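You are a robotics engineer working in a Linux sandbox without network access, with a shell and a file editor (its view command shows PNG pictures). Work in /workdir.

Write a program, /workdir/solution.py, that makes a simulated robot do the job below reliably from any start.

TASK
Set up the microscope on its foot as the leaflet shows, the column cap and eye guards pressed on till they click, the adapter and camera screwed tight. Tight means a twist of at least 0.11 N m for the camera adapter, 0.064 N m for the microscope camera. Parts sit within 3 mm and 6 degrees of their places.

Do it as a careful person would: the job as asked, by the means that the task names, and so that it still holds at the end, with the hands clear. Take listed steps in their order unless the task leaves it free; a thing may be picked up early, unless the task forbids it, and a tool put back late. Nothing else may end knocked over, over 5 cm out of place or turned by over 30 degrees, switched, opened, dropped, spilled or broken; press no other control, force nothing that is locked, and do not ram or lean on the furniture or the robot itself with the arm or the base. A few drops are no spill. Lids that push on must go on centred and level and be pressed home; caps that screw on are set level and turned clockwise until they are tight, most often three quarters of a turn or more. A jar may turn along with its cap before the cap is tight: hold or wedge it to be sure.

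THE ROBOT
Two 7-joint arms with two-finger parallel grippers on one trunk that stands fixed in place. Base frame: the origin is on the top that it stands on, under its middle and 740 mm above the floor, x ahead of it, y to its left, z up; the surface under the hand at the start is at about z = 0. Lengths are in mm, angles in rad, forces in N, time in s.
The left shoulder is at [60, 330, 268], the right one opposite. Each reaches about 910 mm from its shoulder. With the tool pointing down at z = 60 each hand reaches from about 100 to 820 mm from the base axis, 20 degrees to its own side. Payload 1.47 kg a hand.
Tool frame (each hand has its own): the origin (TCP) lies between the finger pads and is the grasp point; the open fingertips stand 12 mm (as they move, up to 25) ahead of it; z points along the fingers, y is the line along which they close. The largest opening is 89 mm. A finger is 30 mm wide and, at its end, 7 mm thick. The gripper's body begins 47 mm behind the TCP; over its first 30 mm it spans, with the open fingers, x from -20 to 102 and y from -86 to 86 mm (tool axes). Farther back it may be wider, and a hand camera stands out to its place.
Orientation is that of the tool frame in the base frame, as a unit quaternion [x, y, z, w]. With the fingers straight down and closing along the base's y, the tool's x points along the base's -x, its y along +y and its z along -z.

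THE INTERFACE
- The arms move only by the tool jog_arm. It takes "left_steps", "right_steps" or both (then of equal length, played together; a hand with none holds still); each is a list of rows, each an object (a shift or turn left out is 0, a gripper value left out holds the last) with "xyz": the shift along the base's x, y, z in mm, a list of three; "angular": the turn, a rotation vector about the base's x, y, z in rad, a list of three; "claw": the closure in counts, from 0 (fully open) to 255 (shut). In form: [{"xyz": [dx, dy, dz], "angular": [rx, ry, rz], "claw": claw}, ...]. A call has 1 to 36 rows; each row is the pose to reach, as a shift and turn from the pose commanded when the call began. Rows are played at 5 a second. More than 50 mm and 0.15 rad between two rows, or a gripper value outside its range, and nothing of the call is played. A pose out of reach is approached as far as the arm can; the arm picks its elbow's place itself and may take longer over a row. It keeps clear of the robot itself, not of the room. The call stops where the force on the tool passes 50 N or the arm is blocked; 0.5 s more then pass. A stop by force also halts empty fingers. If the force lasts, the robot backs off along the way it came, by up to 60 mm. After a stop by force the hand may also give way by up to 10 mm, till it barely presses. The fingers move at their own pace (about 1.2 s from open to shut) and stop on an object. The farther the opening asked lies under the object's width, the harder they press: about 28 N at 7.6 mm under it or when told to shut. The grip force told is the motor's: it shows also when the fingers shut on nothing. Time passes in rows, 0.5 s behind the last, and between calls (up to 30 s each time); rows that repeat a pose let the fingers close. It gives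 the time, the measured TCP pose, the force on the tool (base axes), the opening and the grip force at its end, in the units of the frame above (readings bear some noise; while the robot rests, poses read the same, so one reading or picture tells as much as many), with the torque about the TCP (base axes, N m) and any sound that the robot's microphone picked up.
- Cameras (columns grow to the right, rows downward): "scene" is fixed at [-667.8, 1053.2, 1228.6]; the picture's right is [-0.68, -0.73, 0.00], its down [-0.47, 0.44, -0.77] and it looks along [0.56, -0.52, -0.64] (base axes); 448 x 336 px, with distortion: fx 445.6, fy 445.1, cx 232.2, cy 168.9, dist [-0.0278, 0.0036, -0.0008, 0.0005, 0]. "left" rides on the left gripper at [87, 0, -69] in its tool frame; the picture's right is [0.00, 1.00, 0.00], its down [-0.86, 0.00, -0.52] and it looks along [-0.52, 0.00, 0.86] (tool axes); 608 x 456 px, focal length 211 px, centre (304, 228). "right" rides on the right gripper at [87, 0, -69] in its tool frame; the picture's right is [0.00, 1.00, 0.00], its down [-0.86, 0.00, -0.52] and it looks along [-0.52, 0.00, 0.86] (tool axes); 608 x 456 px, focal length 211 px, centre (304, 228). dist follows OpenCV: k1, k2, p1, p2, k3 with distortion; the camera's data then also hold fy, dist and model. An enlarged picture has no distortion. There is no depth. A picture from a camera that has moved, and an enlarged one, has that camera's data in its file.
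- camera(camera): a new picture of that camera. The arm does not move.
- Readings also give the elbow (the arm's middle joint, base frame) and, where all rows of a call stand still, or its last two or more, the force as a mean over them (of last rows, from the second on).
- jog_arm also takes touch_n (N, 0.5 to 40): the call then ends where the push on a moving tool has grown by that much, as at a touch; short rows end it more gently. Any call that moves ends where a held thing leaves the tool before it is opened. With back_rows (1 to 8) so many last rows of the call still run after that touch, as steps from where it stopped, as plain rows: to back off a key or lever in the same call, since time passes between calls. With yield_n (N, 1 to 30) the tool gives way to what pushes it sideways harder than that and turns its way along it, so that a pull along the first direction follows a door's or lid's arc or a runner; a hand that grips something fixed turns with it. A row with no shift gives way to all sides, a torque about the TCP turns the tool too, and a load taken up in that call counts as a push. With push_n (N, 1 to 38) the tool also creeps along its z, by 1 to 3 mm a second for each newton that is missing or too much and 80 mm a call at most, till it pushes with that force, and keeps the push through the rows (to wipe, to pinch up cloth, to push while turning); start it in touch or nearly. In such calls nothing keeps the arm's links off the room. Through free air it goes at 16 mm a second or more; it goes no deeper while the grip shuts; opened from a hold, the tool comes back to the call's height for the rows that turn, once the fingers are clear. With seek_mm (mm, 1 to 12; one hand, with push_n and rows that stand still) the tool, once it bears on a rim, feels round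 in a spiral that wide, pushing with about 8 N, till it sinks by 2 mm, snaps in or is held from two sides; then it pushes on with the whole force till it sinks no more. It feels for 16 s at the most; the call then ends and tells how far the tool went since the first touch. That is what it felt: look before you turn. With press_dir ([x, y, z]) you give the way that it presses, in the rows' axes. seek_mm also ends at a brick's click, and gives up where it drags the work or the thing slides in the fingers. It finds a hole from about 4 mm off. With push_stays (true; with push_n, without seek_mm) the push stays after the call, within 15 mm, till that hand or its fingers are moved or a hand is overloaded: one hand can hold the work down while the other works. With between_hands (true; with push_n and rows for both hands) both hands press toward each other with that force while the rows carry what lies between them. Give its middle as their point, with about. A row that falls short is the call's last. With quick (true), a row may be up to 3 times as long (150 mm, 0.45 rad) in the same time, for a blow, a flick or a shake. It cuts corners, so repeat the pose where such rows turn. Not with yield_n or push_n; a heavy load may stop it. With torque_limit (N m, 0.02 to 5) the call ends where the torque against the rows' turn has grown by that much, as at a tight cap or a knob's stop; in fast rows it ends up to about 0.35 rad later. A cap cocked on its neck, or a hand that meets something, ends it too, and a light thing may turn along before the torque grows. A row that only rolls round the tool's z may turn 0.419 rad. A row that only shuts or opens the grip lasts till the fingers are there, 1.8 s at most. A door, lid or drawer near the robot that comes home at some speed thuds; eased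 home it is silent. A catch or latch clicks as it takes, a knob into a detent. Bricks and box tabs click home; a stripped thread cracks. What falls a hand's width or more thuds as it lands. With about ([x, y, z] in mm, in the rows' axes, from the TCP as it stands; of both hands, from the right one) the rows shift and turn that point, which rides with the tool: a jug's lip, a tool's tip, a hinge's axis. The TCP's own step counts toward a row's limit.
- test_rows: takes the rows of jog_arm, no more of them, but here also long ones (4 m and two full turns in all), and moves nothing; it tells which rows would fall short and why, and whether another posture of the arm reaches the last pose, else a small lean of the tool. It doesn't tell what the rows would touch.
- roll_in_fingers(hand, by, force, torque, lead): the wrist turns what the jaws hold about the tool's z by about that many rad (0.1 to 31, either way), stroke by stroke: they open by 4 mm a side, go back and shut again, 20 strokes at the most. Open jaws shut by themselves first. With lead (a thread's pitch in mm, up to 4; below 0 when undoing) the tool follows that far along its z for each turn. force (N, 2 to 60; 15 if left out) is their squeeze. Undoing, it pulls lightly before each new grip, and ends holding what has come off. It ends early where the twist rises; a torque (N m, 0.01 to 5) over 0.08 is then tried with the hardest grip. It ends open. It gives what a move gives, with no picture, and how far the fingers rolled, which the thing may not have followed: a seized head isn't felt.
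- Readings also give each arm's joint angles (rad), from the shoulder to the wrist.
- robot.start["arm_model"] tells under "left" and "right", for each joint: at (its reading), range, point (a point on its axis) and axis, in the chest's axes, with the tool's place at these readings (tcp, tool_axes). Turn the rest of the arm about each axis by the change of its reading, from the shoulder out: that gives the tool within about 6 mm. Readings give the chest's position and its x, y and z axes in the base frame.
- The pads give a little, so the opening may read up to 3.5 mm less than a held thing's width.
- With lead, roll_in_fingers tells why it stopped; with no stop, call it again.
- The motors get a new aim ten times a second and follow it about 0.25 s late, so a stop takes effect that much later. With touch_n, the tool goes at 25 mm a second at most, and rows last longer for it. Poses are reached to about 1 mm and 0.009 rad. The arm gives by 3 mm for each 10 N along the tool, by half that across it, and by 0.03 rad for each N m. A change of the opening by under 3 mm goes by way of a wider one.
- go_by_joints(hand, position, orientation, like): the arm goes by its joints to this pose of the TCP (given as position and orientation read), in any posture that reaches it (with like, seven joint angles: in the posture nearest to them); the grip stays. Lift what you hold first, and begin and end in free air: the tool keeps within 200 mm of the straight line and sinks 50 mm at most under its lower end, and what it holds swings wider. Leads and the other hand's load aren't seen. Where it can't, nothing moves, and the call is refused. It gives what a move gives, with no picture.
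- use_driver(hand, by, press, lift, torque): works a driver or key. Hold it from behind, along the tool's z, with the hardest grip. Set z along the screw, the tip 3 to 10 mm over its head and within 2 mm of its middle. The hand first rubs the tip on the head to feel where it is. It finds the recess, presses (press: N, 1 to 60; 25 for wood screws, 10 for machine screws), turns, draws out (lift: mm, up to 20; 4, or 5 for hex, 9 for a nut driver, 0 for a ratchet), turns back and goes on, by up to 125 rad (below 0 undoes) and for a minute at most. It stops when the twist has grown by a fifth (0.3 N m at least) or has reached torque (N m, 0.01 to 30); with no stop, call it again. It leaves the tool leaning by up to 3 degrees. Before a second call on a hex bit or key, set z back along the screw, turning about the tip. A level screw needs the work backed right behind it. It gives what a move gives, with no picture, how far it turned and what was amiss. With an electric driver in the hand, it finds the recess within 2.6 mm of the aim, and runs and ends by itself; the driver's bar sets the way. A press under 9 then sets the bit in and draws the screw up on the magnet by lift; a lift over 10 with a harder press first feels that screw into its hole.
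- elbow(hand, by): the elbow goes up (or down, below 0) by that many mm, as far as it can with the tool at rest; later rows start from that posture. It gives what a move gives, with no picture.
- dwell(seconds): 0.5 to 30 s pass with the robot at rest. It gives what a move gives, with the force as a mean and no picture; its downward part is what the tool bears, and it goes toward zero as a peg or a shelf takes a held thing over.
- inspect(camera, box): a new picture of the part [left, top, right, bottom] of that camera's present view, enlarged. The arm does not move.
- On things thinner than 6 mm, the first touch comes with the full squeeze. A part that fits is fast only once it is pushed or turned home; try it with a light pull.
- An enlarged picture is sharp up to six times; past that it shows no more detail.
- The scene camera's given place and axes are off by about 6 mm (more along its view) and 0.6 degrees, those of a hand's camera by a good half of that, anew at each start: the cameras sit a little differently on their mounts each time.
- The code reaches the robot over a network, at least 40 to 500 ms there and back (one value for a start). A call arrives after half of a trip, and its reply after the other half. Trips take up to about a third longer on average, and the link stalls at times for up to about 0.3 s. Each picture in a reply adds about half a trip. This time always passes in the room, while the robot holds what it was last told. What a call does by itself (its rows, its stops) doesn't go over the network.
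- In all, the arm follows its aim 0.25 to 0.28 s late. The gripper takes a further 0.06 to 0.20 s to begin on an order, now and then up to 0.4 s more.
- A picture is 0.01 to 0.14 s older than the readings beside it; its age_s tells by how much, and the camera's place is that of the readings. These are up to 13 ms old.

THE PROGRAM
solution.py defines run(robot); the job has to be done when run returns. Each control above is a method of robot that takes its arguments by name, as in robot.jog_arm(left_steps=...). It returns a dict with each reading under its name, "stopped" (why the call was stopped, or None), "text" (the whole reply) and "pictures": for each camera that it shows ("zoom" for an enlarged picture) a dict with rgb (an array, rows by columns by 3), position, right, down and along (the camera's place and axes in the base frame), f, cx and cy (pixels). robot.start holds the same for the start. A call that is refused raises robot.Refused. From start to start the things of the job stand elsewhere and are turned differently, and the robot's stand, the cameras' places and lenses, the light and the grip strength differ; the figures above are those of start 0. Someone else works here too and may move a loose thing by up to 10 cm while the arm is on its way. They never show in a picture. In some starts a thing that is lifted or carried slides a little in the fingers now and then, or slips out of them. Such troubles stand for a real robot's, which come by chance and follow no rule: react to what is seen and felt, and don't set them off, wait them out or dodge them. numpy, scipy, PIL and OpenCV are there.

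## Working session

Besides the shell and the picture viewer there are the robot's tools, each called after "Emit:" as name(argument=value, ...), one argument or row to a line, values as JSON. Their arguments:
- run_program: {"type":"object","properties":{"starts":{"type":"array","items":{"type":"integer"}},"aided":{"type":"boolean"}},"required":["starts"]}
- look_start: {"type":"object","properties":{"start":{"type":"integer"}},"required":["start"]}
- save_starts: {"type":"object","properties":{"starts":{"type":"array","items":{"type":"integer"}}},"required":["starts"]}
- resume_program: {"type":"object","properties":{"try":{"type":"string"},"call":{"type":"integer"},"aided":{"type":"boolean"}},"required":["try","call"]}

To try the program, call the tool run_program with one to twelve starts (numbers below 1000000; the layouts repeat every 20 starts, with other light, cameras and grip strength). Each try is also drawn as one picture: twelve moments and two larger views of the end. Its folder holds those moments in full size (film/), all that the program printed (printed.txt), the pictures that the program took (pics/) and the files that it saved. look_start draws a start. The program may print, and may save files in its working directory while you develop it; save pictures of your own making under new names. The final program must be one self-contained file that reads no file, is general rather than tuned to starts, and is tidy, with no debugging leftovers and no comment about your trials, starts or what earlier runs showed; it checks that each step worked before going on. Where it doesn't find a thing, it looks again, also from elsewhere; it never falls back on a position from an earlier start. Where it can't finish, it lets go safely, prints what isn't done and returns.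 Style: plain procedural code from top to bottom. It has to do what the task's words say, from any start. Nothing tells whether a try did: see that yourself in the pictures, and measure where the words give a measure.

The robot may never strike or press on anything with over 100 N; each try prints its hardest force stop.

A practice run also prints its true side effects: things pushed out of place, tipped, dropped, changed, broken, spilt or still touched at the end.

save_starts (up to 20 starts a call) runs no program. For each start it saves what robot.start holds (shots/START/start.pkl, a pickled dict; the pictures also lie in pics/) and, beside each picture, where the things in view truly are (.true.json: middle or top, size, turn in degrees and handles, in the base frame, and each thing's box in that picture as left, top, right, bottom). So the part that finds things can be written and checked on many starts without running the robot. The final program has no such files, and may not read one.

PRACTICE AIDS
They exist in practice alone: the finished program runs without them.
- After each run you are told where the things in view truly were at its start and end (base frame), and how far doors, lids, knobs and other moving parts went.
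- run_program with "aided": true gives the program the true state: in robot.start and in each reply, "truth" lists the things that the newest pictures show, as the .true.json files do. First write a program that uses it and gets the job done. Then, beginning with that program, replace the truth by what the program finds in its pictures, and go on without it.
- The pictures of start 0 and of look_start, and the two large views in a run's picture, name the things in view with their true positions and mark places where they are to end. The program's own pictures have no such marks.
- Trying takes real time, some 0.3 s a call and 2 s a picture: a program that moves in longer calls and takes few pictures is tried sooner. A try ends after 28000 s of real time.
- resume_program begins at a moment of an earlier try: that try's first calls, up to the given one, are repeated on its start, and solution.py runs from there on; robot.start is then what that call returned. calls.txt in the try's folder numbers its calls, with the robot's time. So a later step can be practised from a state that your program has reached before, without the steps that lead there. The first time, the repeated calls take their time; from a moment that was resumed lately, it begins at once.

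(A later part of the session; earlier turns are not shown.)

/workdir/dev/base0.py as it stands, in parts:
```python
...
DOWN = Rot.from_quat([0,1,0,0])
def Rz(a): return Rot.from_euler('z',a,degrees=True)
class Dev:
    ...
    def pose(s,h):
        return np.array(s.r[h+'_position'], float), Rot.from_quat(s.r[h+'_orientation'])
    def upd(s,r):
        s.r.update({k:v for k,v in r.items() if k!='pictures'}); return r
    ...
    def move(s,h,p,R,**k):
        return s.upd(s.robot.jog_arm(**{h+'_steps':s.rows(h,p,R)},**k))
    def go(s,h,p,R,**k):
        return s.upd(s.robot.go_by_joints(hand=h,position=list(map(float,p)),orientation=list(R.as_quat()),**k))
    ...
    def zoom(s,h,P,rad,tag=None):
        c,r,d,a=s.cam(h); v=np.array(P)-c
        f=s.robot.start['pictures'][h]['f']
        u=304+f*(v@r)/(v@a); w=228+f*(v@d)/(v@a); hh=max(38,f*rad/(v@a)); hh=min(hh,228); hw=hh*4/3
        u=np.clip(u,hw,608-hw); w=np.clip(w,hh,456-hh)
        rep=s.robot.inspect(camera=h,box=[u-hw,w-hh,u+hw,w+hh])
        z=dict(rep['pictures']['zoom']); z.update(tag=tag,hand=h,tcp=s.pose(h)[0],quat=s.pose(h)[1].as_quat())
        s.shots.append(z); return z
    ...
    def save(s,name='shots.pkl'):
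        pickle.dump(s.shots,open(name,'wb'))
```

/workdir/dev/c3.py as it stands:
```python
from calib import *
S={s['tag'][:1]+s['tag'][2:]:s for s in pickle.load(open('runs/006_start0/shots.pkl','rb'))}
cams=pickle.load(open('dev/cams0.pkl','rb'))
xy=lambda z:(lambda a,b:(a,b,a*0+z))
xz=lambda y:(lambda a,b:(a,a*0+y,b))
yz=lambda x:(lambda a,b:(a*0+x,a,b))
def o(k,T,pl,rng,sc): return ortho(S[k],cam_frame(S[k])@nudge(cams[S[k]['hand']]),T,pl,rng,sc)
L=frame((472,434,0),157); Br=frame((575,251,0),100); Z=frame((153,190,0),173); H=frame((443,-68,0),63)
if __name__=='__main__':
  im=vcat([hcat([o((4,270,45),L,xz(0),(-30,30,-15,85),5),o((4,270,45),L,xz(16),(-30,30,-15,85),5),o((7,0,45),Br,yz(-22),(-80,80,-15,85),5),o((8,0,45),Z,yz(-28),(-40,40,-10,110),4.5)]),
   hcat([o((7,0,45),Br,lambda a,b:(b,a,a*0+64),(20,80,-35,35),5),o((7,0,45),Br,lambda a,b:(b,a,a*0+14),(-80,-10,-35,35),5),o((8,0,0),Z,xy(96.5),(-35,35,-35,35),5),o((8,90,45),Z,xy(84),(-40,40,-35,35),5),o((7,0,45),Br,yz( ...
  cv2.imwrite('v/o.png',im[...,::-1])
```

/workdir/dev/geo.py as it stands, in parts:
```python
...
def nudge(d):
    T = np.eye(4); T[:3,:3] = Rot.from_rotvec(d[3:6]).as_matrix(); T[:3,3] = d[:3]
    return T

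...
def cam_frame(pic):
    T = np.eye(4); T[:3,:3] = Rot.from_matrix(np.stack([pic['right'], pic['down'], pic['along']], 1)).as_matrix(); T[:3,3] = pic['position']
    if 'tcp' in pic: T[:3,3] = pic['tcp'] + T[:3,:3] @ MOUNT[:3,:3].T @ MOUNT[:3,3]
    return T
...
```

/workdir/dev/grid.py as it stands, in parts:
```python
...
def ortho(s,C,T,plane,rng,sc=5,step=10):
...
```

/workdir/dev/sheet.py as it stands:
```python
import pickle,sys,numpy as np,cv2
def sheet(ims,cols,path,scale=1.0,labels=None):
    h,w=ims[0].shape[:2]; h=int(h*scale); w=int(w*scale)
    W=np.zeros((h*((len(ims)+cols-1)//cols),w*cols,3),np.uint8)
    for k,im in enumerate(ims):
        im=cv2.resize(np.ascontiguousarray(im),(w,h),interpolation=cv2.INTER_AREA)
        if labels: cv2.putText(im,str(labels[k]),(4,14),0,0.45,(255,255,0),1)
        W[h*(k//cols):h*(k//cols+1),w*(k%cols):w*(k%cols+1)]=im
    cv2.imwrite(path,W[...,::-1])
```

View /workdir/v/o.png

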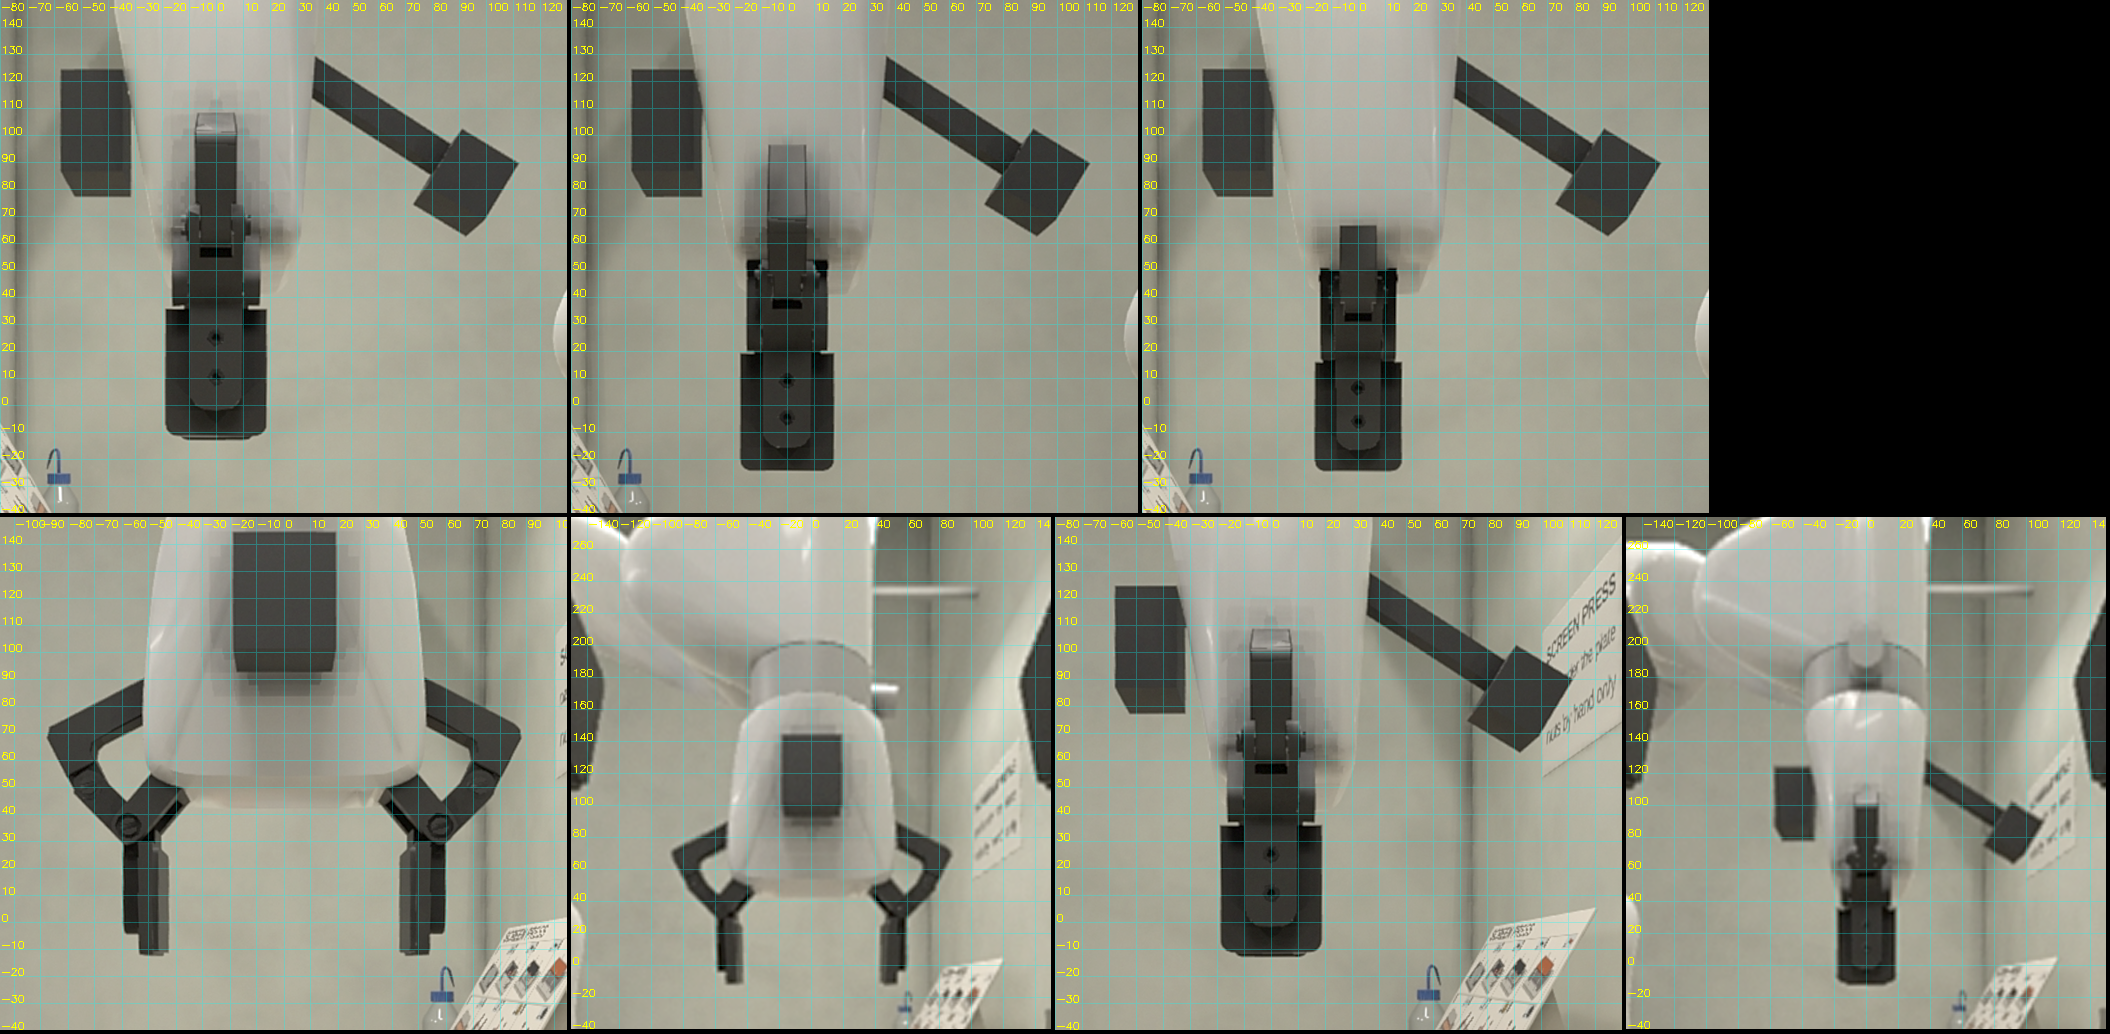

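```bash
cd /workdir
cat > dev/c7.py <<'E'
from c3 import *
S=pickle.load(open('runs/006_start0/shots.pkl','rb'))
for s in S:
    if s['tag'][1]=='wide' and s['hand']=='right':
        im=s['rgb'].astype(int); m=((im[...,2]-im[...,0])>25).astype(np.uint8)
        n,l,st,c=cv2.connectedComponentsWithStats(m); k=1+st[1:,4].argmax()
        C=cam_frame(s)@nudge(cams['right']); v=C[:3,:3]@[(c[k,0]-303.5)/s['f'],(c[k,1]-227.5)/s['f'],1]
        print(s['tag'],st[k,4],(C[:3,3]+v*(28-C[2,3])/v[2]).round())
        if s['tag'][0]==10: cv2.imwrite('v/o.png',ortho(s,C,np.eye(4),xy(40),(100,300,-200,0),3)[...,::-1])
E
python3 dev/c7.py
```

```text
Traceback (most recent call last):
  File "/workdir/dev/c7.py", line 6, in <module>
    n,l,st,c=cv2.connectedComponentsWithStats(m); k=1+st[1:,4].argmax()
                                                      ~~~~~~~~~~~~~~~^^
ValueError: attempt to get argmax of an empty sequence
```

View /workdir/v/o.png

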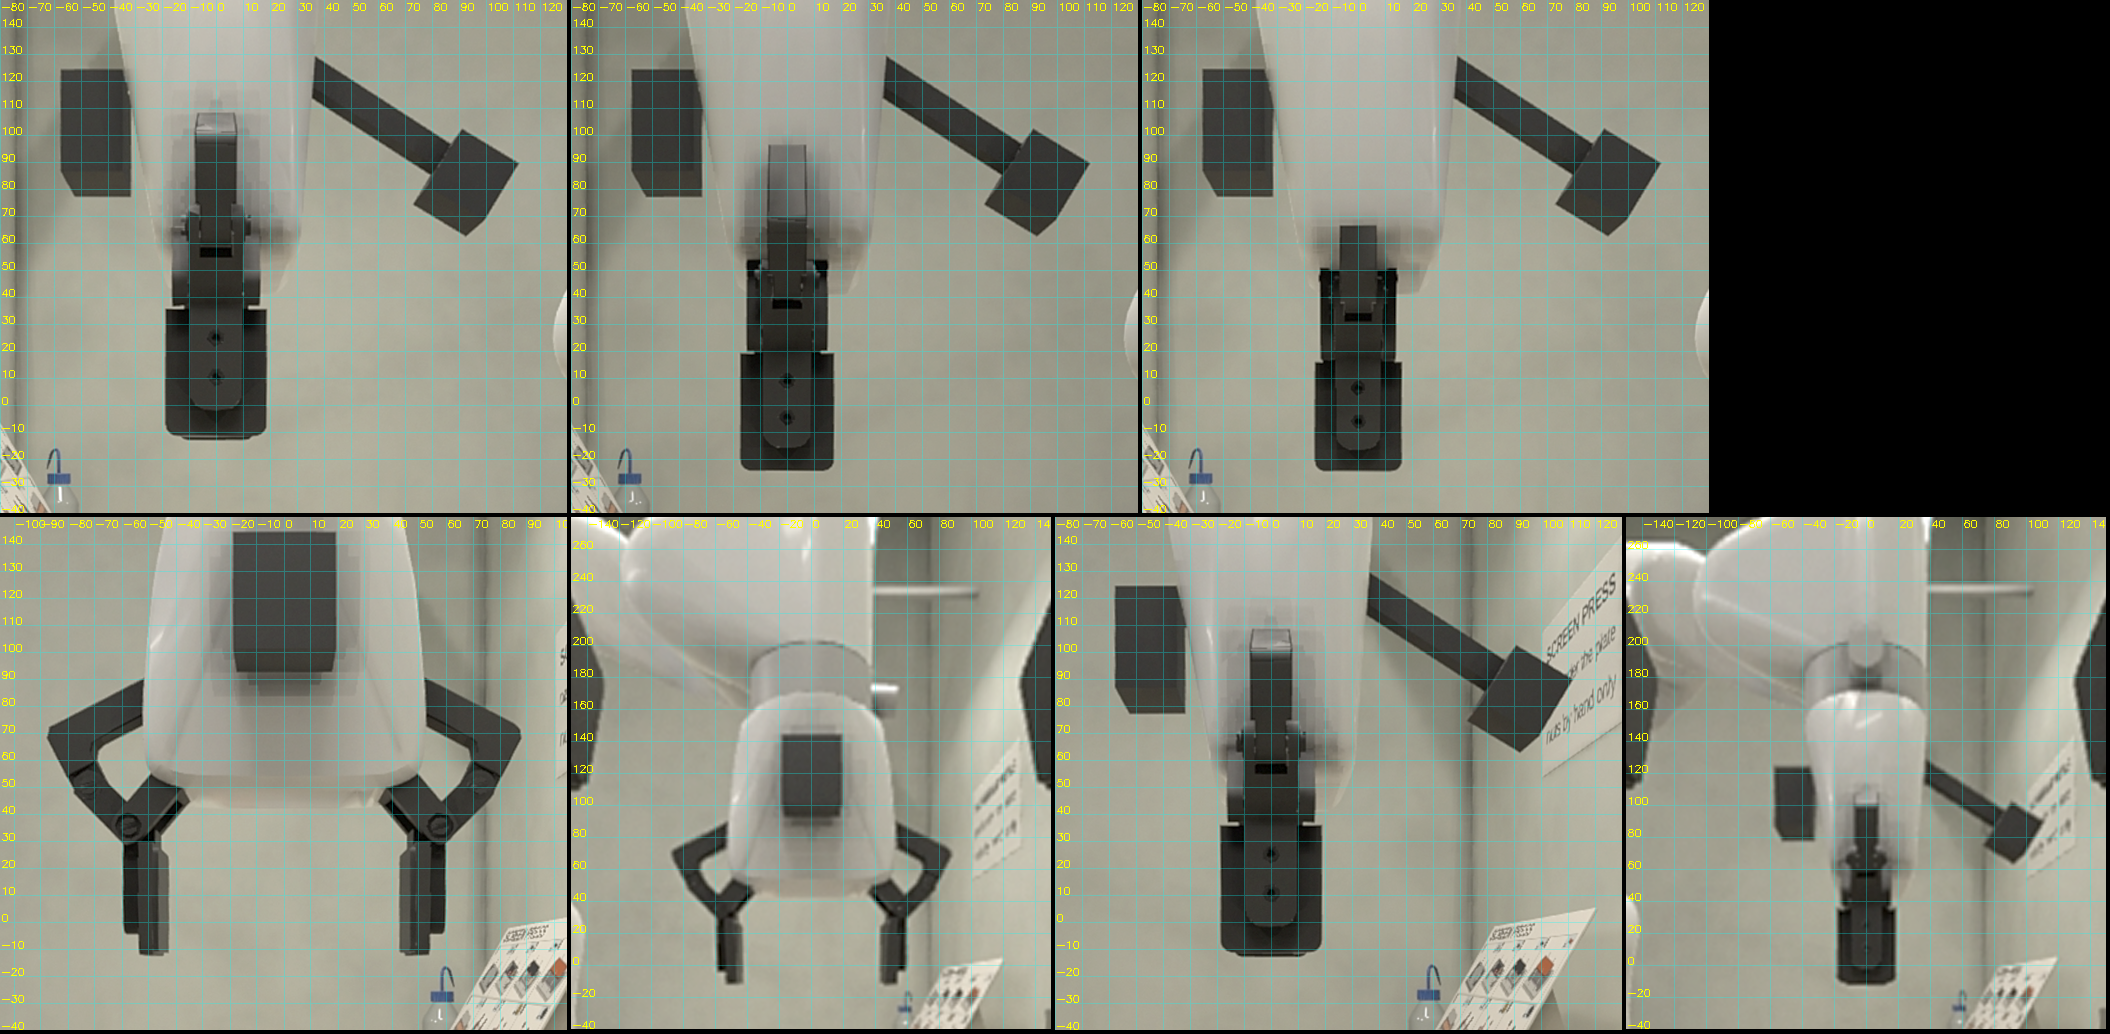

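```bash
cd /workdir; sed -i 's/n,l,st,c=cv2.connectedComponentsWithStats(m); k=/n,l,st,c=cv2.connectedComponentsWithStats(m)\n        if n<2: continue\n        k=/' dev/c7.py; sed -i 's/(100,300,-200,0),3)/(120,320,-180,20),2.5,20)/' dev/c7.py; python3 dev/c7.py && echo ok
```

```text
(10, 'wide') 186 [270. 342.  28.]
(11, 'wide') 15 [ 456. -213.   28.]
(14, 'wide') 1484 [107. -14.  28.]
(15, 'wide') 1232 [335. 571.  28.]
(16, 'wide') 709 [374. 522.  28.]
ok
```

```bash
cd /workdir; sed -i "s/if s\['tag'\]\[0\]==10/if s['tag'][0]==14/; s/(120,320,-180,20),2.5,20)/(50,170,-70,50),3,10)/" dev/c7.py; python3 dev/c7.py >/dev/null && echo ok
```

```text
ok
```

View /workdir/v/o.png

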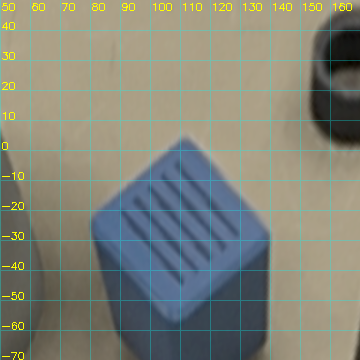

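```bash
cd /workdir; cat dev/base0.py - > solution.py <<'E'
def tip(g): return -30+np.sqrt(54.7**2-(g/2-9.4)**2)
def claw(g): return int(np.clip(round(255*(1-g/89)),0,255))
def run(robot):
    d=Dev(robot)
    log=open('log.txt','w')
    def Ry(a): return Rot.from_euler('y',a,degrees=True)
    def off(c,yaw,o): return np.array([*c,0.])+Rz(yaw).apply(o)
    jobs={'right':[('camera',off((109.5,-26),0,[0,0,0]),41.3,46,22,20,40),
        ('head',off((443,-68),63,[0,25,0]),63-90,52,24,30,70),
        ('adapter',off((341.2,-52.6),0,[0,0,0]),30,32,15,18,30),
        ('guard',off((175,74.2),0,[0,0,0]),90,35,4,7,25),
        ('eyepiece',off((225.2,5.4),0,[0,0,0]),45,30,28,25,35),
        ('zoom',off((152.4,190.3),0,[0,0,0]),173.2-90,54,60,48,65)],
      'left':[('lamp',off((478.5,431),0,[0,0,0]),157.1-180,31.5,5,25,40),
        ('cap',off((509.1,363.1),0,[0,0,0]),0,30,4,7,25),
        ('bracket',off((522.4,241.5),99.7,[0,0,0]),99.7-90,51,34,32,60),
        ('column',off((628.4,375.6),0,[0,0,0]),3.5,26,155,20,40),
        ('sleeve',off((378.6,537.8),0,[0,0,0]),-127.2+90,47,20,18,35)]}
    for h in ('right','left'):
        v='left' if h=='right' else 'right'; sg=1 if h=='right' else -1
        d.go(v,[330,sg*330,330],DOWN)
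        for name,c,yaw,w,zt,zc,rad in jobs[h]:
            R=Rz(yaw)*DOWN; z=zt+tip(w); top=330 if name=='column' else 240
            d.go(h,[c[0],c[1],top],R)
            d.upd(robot.jog_arm(**{h+'_steps':[dict(claw=claw(w+22))]}))
            d.move(h,[c[0],c[1],z+15],R); d.move(h,[c[0],c[1],z],R)
            r=d.upd(robot.jog_arm(**{h+'_steps':[dict(claw=255)]}))
            p0,R0=d.pose(h)
            print(name,r[h+'_finger_gap'],r[h+'_grasp_force'],r[h+'_ft_force'],file=log)
            d.move(h,[c[0],c[1],top],R); r=d.upd(robot.dwell(seconds=1))
            print('   ',r[h+'_finger_gap'],r[h+'_mean force'],r[h+'_wrist_torque'],file=log,flush=True)
            def shot(hh,tag):
                p,Rr=d.pose(h); P=p+Rr.apply([0,0,z-zc])
                s=d.zoom(hh,P,rad*1.15,(name,tag)); s.update(holder=(p,Rr.as_quat()),grasp=(p0,R0.as_quat()),gap=d.r[h+'_finger_gap'])
            shot(h,'own')
            H=380 if name=='column' else 250
            d.go(h,[330,-sg*20,H],Rz(sg*90)*DOWN)
            d.go(v,[330,sg*200,260],Rz(-sg*90)*Ry(-70)*DOWN)
            shot(v,'front')
            d.move(h,[330,-sg*20,H],Rz(0)*DOWN); shot(v,'side')
            if name!='column':
                d.move(h,[330,-sg*20,H],Rz(sg*90)*DOWN)
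                d.move(h,[330,-sg*20,H],Rz(sg*90)*Ry(-60)*DOWN); shot(v,'under')
                d.move(h,[330,-sg*20,H],Rz(sg*90)*DOWN)
            d.go(v,[330,sg*400,330],DOWN)
            d.go(h,[c[0],c[1],top],R)
            d.move(h,p0+[0,0,10],R); r=d.move(h,p0+[0,0,-2],R,touch_n=4)
            print('   ',r['stopped'],d.pose(h)[0]-p0,file=log)
            d.upd(robot.jog_arm(**{h+'_steps':[dict(claw=claw(w+22))]}))
            d.move(h,[c[0],c[1],top],R)
            d.save()
        d.upd(robot.jog_arm(**{h+'_steps':[dict(claw=0)]}))
        d.go(h,[330,-sg*330,330],DOWN)
E
```

```text
(no output)
```

Emit:
run_program(
  starts=[0],
  aided=true,
)

```text
start 0: the program crashed; ended at 204 s after 117 calls; force stops 1, the hardest at 50 N; side effects: none; picture: runs/009_start0/film.png
truly, at the start (base frame, mm): microscope foot middle [370.0, 150.0, 39.0], turned -90.0 degrees; board clamp middle [391.0, 311.0, 8.0], turned -48.0 degrees; practice board middle [272.0, 405.0, 14.0], turned -90.0 degrees; spot lamp middle [237.0, 310.0, 34.0], turned 9.0 degrees; spot lamp middle [472.0, 434.0, 34.0], turned 157.0 degrees; microscope column middle [628.0, 376.0, 97.0], turned 4.0 degrees; spacer sleeve middle [379.0, 538.0, 18.0], turned -127.0 degrees; focus bracket middle [575.0, 251.0, 32.0], turned 100.0 degrees; zoom body middle [153.0, 190.0, 48.0], turned 173.0 degrees; prism head middle [443.0, -68.0, 35.0], turned 63.0 degrees; microscope eyepiece middle [225.0, 5.0, 25.0], turned -176.0 degrees; microscope eyepiece middle [452.0, -213.0, 25.0], turned 121.0 degrees; column cap middle [509.0, 363.0, 7.0], turned -41.0 degrees; eye guard middle [175.0, 74.0, 7.0], turned 180.0 degrees; eye guard middle [134.0, -257.0, 7.0],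 turned -137.0 degrees; camera adapter middle [341.0, -53.0, 18.0], turned -91.0 degrees
truly, at the end (base frame, mm): microscope foot middle [370.0, 150.0, 39.0], turned -90.0 degrees; board clamp middle [391.0, 311.0, 8.0], turned -48.0 degrees; practice board middle [272.0, 405.0, 14.0], turned -90.0 degrees; spot lamp middle [237.0, 310.0, 34.0], turned 9.0 degrees; spot lamp middle [472.0, 434.0, 34.0], turned 157.0 degrees; microscope column middle [628.0, 376.0, 97.0], turned 4.0 degrees; spacer sleeve middle [379.0, 538.0, 18.0], turned -127.0 degrees; focus bracket middle [575.0, 251.0, 32.0], turned 100.0 degrees; zoom body middle [153.0, 190.0, 48.0], turned 173.0 degrees; prism head middle [443.0, -67.0, 35.0], turned 63.0 degrees; microscope eyepiece middle [226.0, 6.0, 25.0], turned -176.0 degrees; microscope eyepiece middle [452.0, -213.0, 25.0], turned 121.0 degrees; column cap middle [509.0, 363.0, 7.0], turned -41.0 degrees; eye guard middle [175.0, 75.0, 7.0], turned 180.0 degrees; eye guard middle [134.0, -257.0, 7.0], turned -137.0 degrees; camera adapter middle [341.0, -52.0, 18.0], turned -92.0 degrees
Traceback (most recent call last):
  File "solution.py", line 59, in run
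    d.go(h,[c[0],c[1],top],R)
    ~~~~^^^^^^^^^^^^^^^^^^^^^
  File "solution.py", line 19, in go
    return s.upd(s.robot.go_by_joints(hand=h,position=list(map(float,p)),orientation=list(R.as_quat()),**k))
                 ~~~~~~~~~~~~~~~~~~~~^^^^^^^^^^^^^^^^^^^^^^^^^^^^^^^^^^^^^^^^^^^^^^^^^^^^^^^^^^^^^^^^^^^^^^
Refused: it found no way there; nothing moved
```

```bash
cd /workdir; d=$(ls -d runs/* | tail -1); cat $d/log.txt; python3 - <<E
import sys; sys.path.insert(0,'dev')
from sheet import *
S=pickle.load(open('$d/shots.pkl','rb'))
g=lambda s:(255*(s['rgb'][::-1,::-1][:,76:532]/255.)**0.65).astype(np.uint8)
sheet([g(s) for s in S[:24]],6,'v/o.png',0.7,[s['tag'] for s in S[:24]])
if S[24:]: sheet([g(s) for s in S[24:]],6,'v/o2.png',0.7,[s['tag'] for s in S[24:]])
E
```

```text
camera 0.2 22.5 [0.3, 0.2, 0.2]
    0.2 [-0.08, 0.01, 0.26] [0.01, 0.01, 0.0]
    None [ 0.3 -1.  -3.1]
head 54.2 27.6 [1.4, 0.3, -0.4]
    54.2 [-0.04, 0.08, -4.51] [0.05, 0.11, 0.03]
    stopped in row 1 (right hand): the force on the tool changed by as much as was asked; the commanded pose now lies on the row's line, as far along as the tool got [ 0.4  0.8 -0.1]
adapter 31.7 28.6 [-0.4, -0.6, 1.5]
    31.7 [0.01, -0.17, -0.59] [0.0, -0.02, 0.01]
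    stopped in row 1 (right hand): the force on the tool changed by as much as was asked; the commanded pose now lies on the row's line, as far along as the tool got [ 1.2 -0.4 -0.1]
guard 34.6 28.0 [0.0, 0.1, 0.9]
    34.6 [0.4, -0.12, -0.06] [-0.03, 0.0, 0.01]
    stopped in row 1 (right hand): the force on the tool changed by as much as was asked; the commanded pose now lies on the row's line, as far along as the tool got [-0.4  0.  -0.4]
eyepiece 29.9 27.7 [0.4, -0.5, 0.3]
    29.9 [0.11, 0.0, -0.65] [-0.01, -0.01, 0.0]
    stopped in row 1 (right hand): the force on the tool changed by as much as was asked; the commanded pose now lies on the row's line, as far along as the tool got [1.  0.5 0. ]
```

```bash
cd /workdir && ls && ls dev runs v && cat dev/base0.py && cat dev/geo.py
```

```text
dev
pics
runs
shots
solution.py
start0
v
dev:
base0.py
c1.py
c2.py
c3.py
c4.py
c5.py
c6.py
c7.py
calib.py
cams0.pkl
geo.py
grid.py
models0.py
sheet.py

runs:
002_start0
003_start0
004_start0
005_start0
006_start0
007_start0
008_start0
009_start0

v:
leaf.png
leafa.png
leafb.png
o.png
o2.png
parts_a.png
parts_b.png
parts_c.png
parts_d.png
scenes.png
import numpy as np, json, pickle
from scipy.spatial.transform import Rotation as Rot
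DOWN = Rot.from_quat([0,1,0,0])
def Rz(a): return Rot.from_euler('z',a,degrees=True)
class Dev:
    def __init__(s, robot):
        s.robot=robot; s.r=dict(robot.start); s.shots=[]
    def pose(s,h):
        return np.array(s.r[h+'_position'], float), Rot.from_quat(s.r[h+'_orientation'])
    def upd(s,r):
        s.r.update({k:v for k,v in r.items() if k!='pictures'}); return r
    def rows(s,h,p,R,step=45,ang=0.14):
        p0,R0=s.pose(h); d=np.array(p)-p0; w=(R*R0.inv()).as_rotvec()
        n=int(max(np.linalg.norm(d)/step, np.linalg.norm(w)/ang))+1
        return [dict(xyz=list(d*(i+1)/n), angular=list(w*(i+1)/n)) for i in range(n)]
    def move(s,h,p,R,**k):
        return s.upd(s.robot.jog_arm(**{h+'_steps':s.rows(h,p,R)},**k))
    def go(s,h,p,R,**k):
        return s.upd(s.robot.go_by_joints(hand=h,position=list(map(float,p)),orientation=list(R.as_quat()),**k))
    def cam(s,h):
        p,R=s.pose(h)
        return p+R.apply([87,0,-69]), R.apply([0,1,0]), R.apply([-.8557,0,-.5174]), R.apply([-.5174,0,.8557])
    def zoom(s,h,P,rad,tag=None):
        c,r,d,a=s.cam(h); v=np.array(P)-c
        f=s.robot.start['pictures'][h]['f']
        u=304+f*(v@r)/(v@a); w=228+f*(v@d)/(v@a); hh=max(38,f*rad/(v@a)); hh=min(hh,228); hw=hh*4/3
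        u=np.clip(u,hw,608-hw); w=np.clip(w,hh,456-hh)
        rep=s.robot.inspect(camera=h,box=[u-hw,w-hh,u+hw,w+hh])
        z=dict(rep['pictures']['zoom']); z.update(tag=tag,hand=h,tcp=s.pose(h)[0],quat=s.pose(h)[1].as_quat())
        s.shots.append(z); return z
    def snap(s,h,tag=None):
        z=dict(s.robot.camera(camera=h)['pictures'][h]); z.update(tag=tag,hand=h,tcp=s.pose(h)[0],quat=s.pose(h)[1].as_quat())
        s.shots.append(z); return z
    def save(s,name='shots.pkl'):
        pickle.dump(s.shots,open(name,'wb'))
import numpy as np, cv2
from scipy.spatial.transform import Rotation as Rot

def frame(xyz=(0, 0, 0), yaw=0.0, rot=None):
    T = np.eye(4)
    T[:3, :3] = Rot.from_euler('z', yaw, degrees=True).as_matrix()
    if rot is not None:
        T[:3, :3] = T[:3, :3] @ Rot.from_rotvec(rot, degrees=True).as_matrix()
    T[:3, 3] = xyz
    return T
def inv(T):
    U = np.eye(4); U[:3,:3] = T[:3,:3].T; U[:3,3] = -T[:3,:3].T @ T[:3,3]
    return U
def carry(T, P): return np.asarray(P, float) @ T[:3, :3].T + T[:3, 3]
def unit(v): return v / (np.linalg.norm(v, axis=-1, keepdims=True) + 1e-12)
def nudge(d):
    T = np.eye(4); T[:3,:3] = Rot.from_rotvec(d[3:6]).as_matrix(); T[:3,3] = d[:3]
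    return T

def outline(w, d, r, z, n=9):
    a = (np.arange(4)[:, None] + np.linspace(0, 1, n)) * np.pi / 2
    r = min(max(r, 0.05), w / 2 - 1e-3, d / 2 - 1e-3)
    x = np.array([1, -1, -1, 1])[:, None] * (w / 2 - r) + r * np.cos(a)
    y = np.array([1, 1, -1, -1])[:, None] * (d / 2 - r) + r * np.sin(a)
    return np.stack([x.ravel(), y.ravel(), np.full(4 * n, float(z))], 1)

def solid(shade, w, d, z0, z1, r=99., bevel=0., foot=None, hole=None, at=np.eye(4), counts=None):
    foot = bevel if foot is None else foot
    r = min(r, w / 2, d / 2)
    rings = [(w - 2 * foot, d - 2 * foot, r - foot, z0)] if foot else []
    rings += [(w, d, r, z0 + foot), (w, d, r, z1 - bevel)]
    if bevel: rings.append((w - 2 * bevel, d - 2 * bevel, r - bevel, z1))
    if hole:
        hw, hd, hr, lead, depth = hole
        hr = min(hr, hw/2, hd/2)
        rings += [(hw + 2 * lead, hd + 2 * lead, hr + lead, z1), (hw, hd, hr, z1 - lead), (hw, hd, hr, z1 - depth)]
    V = np.array([outline(*ring) for ring in rings])
    along = np.roll(V, -1, 1) - V
    up = V[1:] - V[:-1]
    N = unit(np.cross(along[:-1] + along[1:], up))
    flat = np.zeros((1,) + N.shape[1:]); flat[..., 2] = 1
    M = np.concatenate([-flat, N, flat])
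    start = np.concatenate([V.reshape(-1, 3), V[:-1].reshape(-1, 3)])
    step = np.concatenate([along.reshape(-1, 3), up.reshape(-1, 3)])
    n1 = np.concatenate([M[:-1].reshape(-1, 3), N.reshape(-1, 3)])
    n2 = np.concatenate([M[1:].reshape(-1, 3), np.roll(N, 1, 1).reshape(-1, 3)])
    if counts is None:
        counts = np.floor(np.linalg.norm(step, axis=1) / 2.0 + (np.arange(len(step)) * 0.618) % 1).astype(int)
        counts[np.linalg.norm(step, axis=1) < 0.1] = 0
    k = np.repeat(np.arange(len(step)), counts)
    s = (np.concatenate([np.arange(c) for c in counts]) + 0.5) / counts[k]
    R = at[:3, :3]
    return dict(shade=shade, at=at, size=(w, d, r, z0, z1), hole=hole, counts=counts,
                P=carry(at, start[k] + s[:, None] * step[k]), t=unit(step[k]) @ R.T, n1=n1[k] @ R.T, n2=n2[k] @ R.T)

SIDES = np.stack([np.cos(np.arange(8) * np.pi / 8), np.sin(np.arange(8) * np.pi / 8), np.zeros(8)], 1)
SLABS = np.vstack([SIDES, [0, 0, 1]])
def span(eye, P, w, d, r, z0, z1):
    r = min(r, w/2, d/2)
    half = np.append(np.abs(SIDES[:, :2]) @ [w / 2 - r, d / 2 - r] + r, (z1 - z0) / 2)
    o = SLABS @ (eye - [0, 0, (z0 + z1) / 2])
    v = (P - eye) @ SLABS.T
    v[np.abs(v) < 1e-9] = 1e-9
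    a, b = (-half - o) / v, (half - o) / v
    return np.minimum(a, b).max(1), np.maximum(a, b).min(1)

def hidden(s, eye, P, shrink=0.):
    U = inv(s['at']); eye, P = carry(U, eye), carry(U, P)
    w, d, r, z0, z1 = s['size']
    a, b = span(eye, P, w - 2*shrink, d - 2*shrink, r, z0 + shrink, z1 - shrink)
    b = np.minimum(b, 1); a = np.maximum(a, 0)
    hit = a < b
    if s['hole']:
        hw, hd, hr, lead, depth = s['hole']
        c, e = span(eye, P, hw + 0.6, hd + 0.6, hr, z1 - depth - 0.3, z1 + 1)
        hit &= ~((c <= a) & (e >= b))
    return hit

def visible(model, T, eye, others=()):
    e = carry(inv(T), eye); out = []
    for i, s in enumerate(model):
        v = unit(e - s['P'])
        f1, f2 = (s['n1'] * v).sum(1), (s['n2'] * v).sum(1)
        rim = (f1 > 0) != (f2 > 0)
        keep = rim | ((f1 > 0) & ((s['n1'] * s['n2']).sum(1) < 0.85))
        k = np.flatnonzero(keep)
        P = s['P'][k]; ok = np.ones(len(k), bool)
        for j, o in enumerate(model):
            if j != i: ok &= ~hidden(o, e, P, 0.1)
            elif s['hole']:
                z = carry(inv(s['at']), P)
                inner = (np.abs(z[:,0]) < s['hole'][0]/2+0.1) & (np.abs(z[:,1]) < s['hole'][1]/2+0.1) & (np.hypot(z[:,0],z[:,1]) < (s['hole'][0]/2+0.1 if s['hole'][2]>50 else 1e9))
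                ok &= ~(inner & hidden(o, e, P, 0.1))
        for m, U in others:
            W = inv(U) @ T
            for o in m: ok &= ~hidden(o, carry(W, e), carry(W, P), -1)
        out.append((i, k[ok], rim[k[ok]]))
    return out

def gather(model, vis, key):
    return np.concatenate([model[i][key][k] for i, k, _ in vis])

def cam_frame(pic):
    T = np.eye(4); T[:3,:3] = Rot.from_matrix(np.stack([pic['right'], pic['down'], pic['along']], 1)).as_matrix(); T[:3,3] = pic['position']
    if 'tcp' in pic: T[:3,3] = pic['tcp'] + T[:3,:3] @ MOUNT[:3,:3].T @ MOUNT[:3,3]
    return T
MOUNT=np.eye(4); MOUNT[:3,:3]=Rot.from_matrix(np.array([[0,1,0],[-.8557,0,-.5174],[-.5174,0,.8557]]).T).as_matrix(); MOUNT[:3,3]=[87,0,-69]
def project(pic, C, P, fs=1.0):
    q = carry(inv(C), P)
    return q[..., :2] / q[..., 2:] * pic['f'] * fs + [pic['cx'] - .5, pic['cy'] - .5], q[..., 2]

def find_edges(img, uv, nrm, reach):
    n = int(np.ceil(reach)) + 2
    s = np.arange(-n, n + 1, dtype=np.float32)
    tan = np.stack([-nrm[:, 1], nrm[:, 0]], 1)
    prof = 0
    for t in (-2, 0, 2):
        m = (uv[:, None] + tan[:, None] * t + nrm[:, None] * s[None, :, None]).astype(np.float32)
        prof = prof + cv2.remap(img, m[..., 0], m[..., 1], cv2.INTER_LINEAR, borderMode=cv2.BORDER_REPLICATE) / 3
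    g = np.linalg.norm(prof[:, 2:] - prof[:, :-2], axis=2)
    level = prof[:, 1:-1].mean(2) + 40
    rel = (g / level)[:, 1:-1]
    peak = (g[:, 1:-1] >= g[:, :-2]) & (g[:, 1:-1] > g[:, 2:]) & (rel > 0.035)
    d = s[2:-2]
    val = peak * np.sqrt(rel) * np.exp(-(d / reach) ** 2 * 1.2)
    k = val.argmax(1); i = np.arange(len(k))
    a, b, c = g[i, k], g[i, k + 1], g[i, k + 2]
    off = d[k] + 0.5 * (a - c) / np.minimum(a - 2 * b + c, -1e-6)
    ok = val[i, k] > 0
    return np.where(ok, off, 0), np.where(ok, np.minimum(rel[i, k] / 0.25, 1), 0)
```

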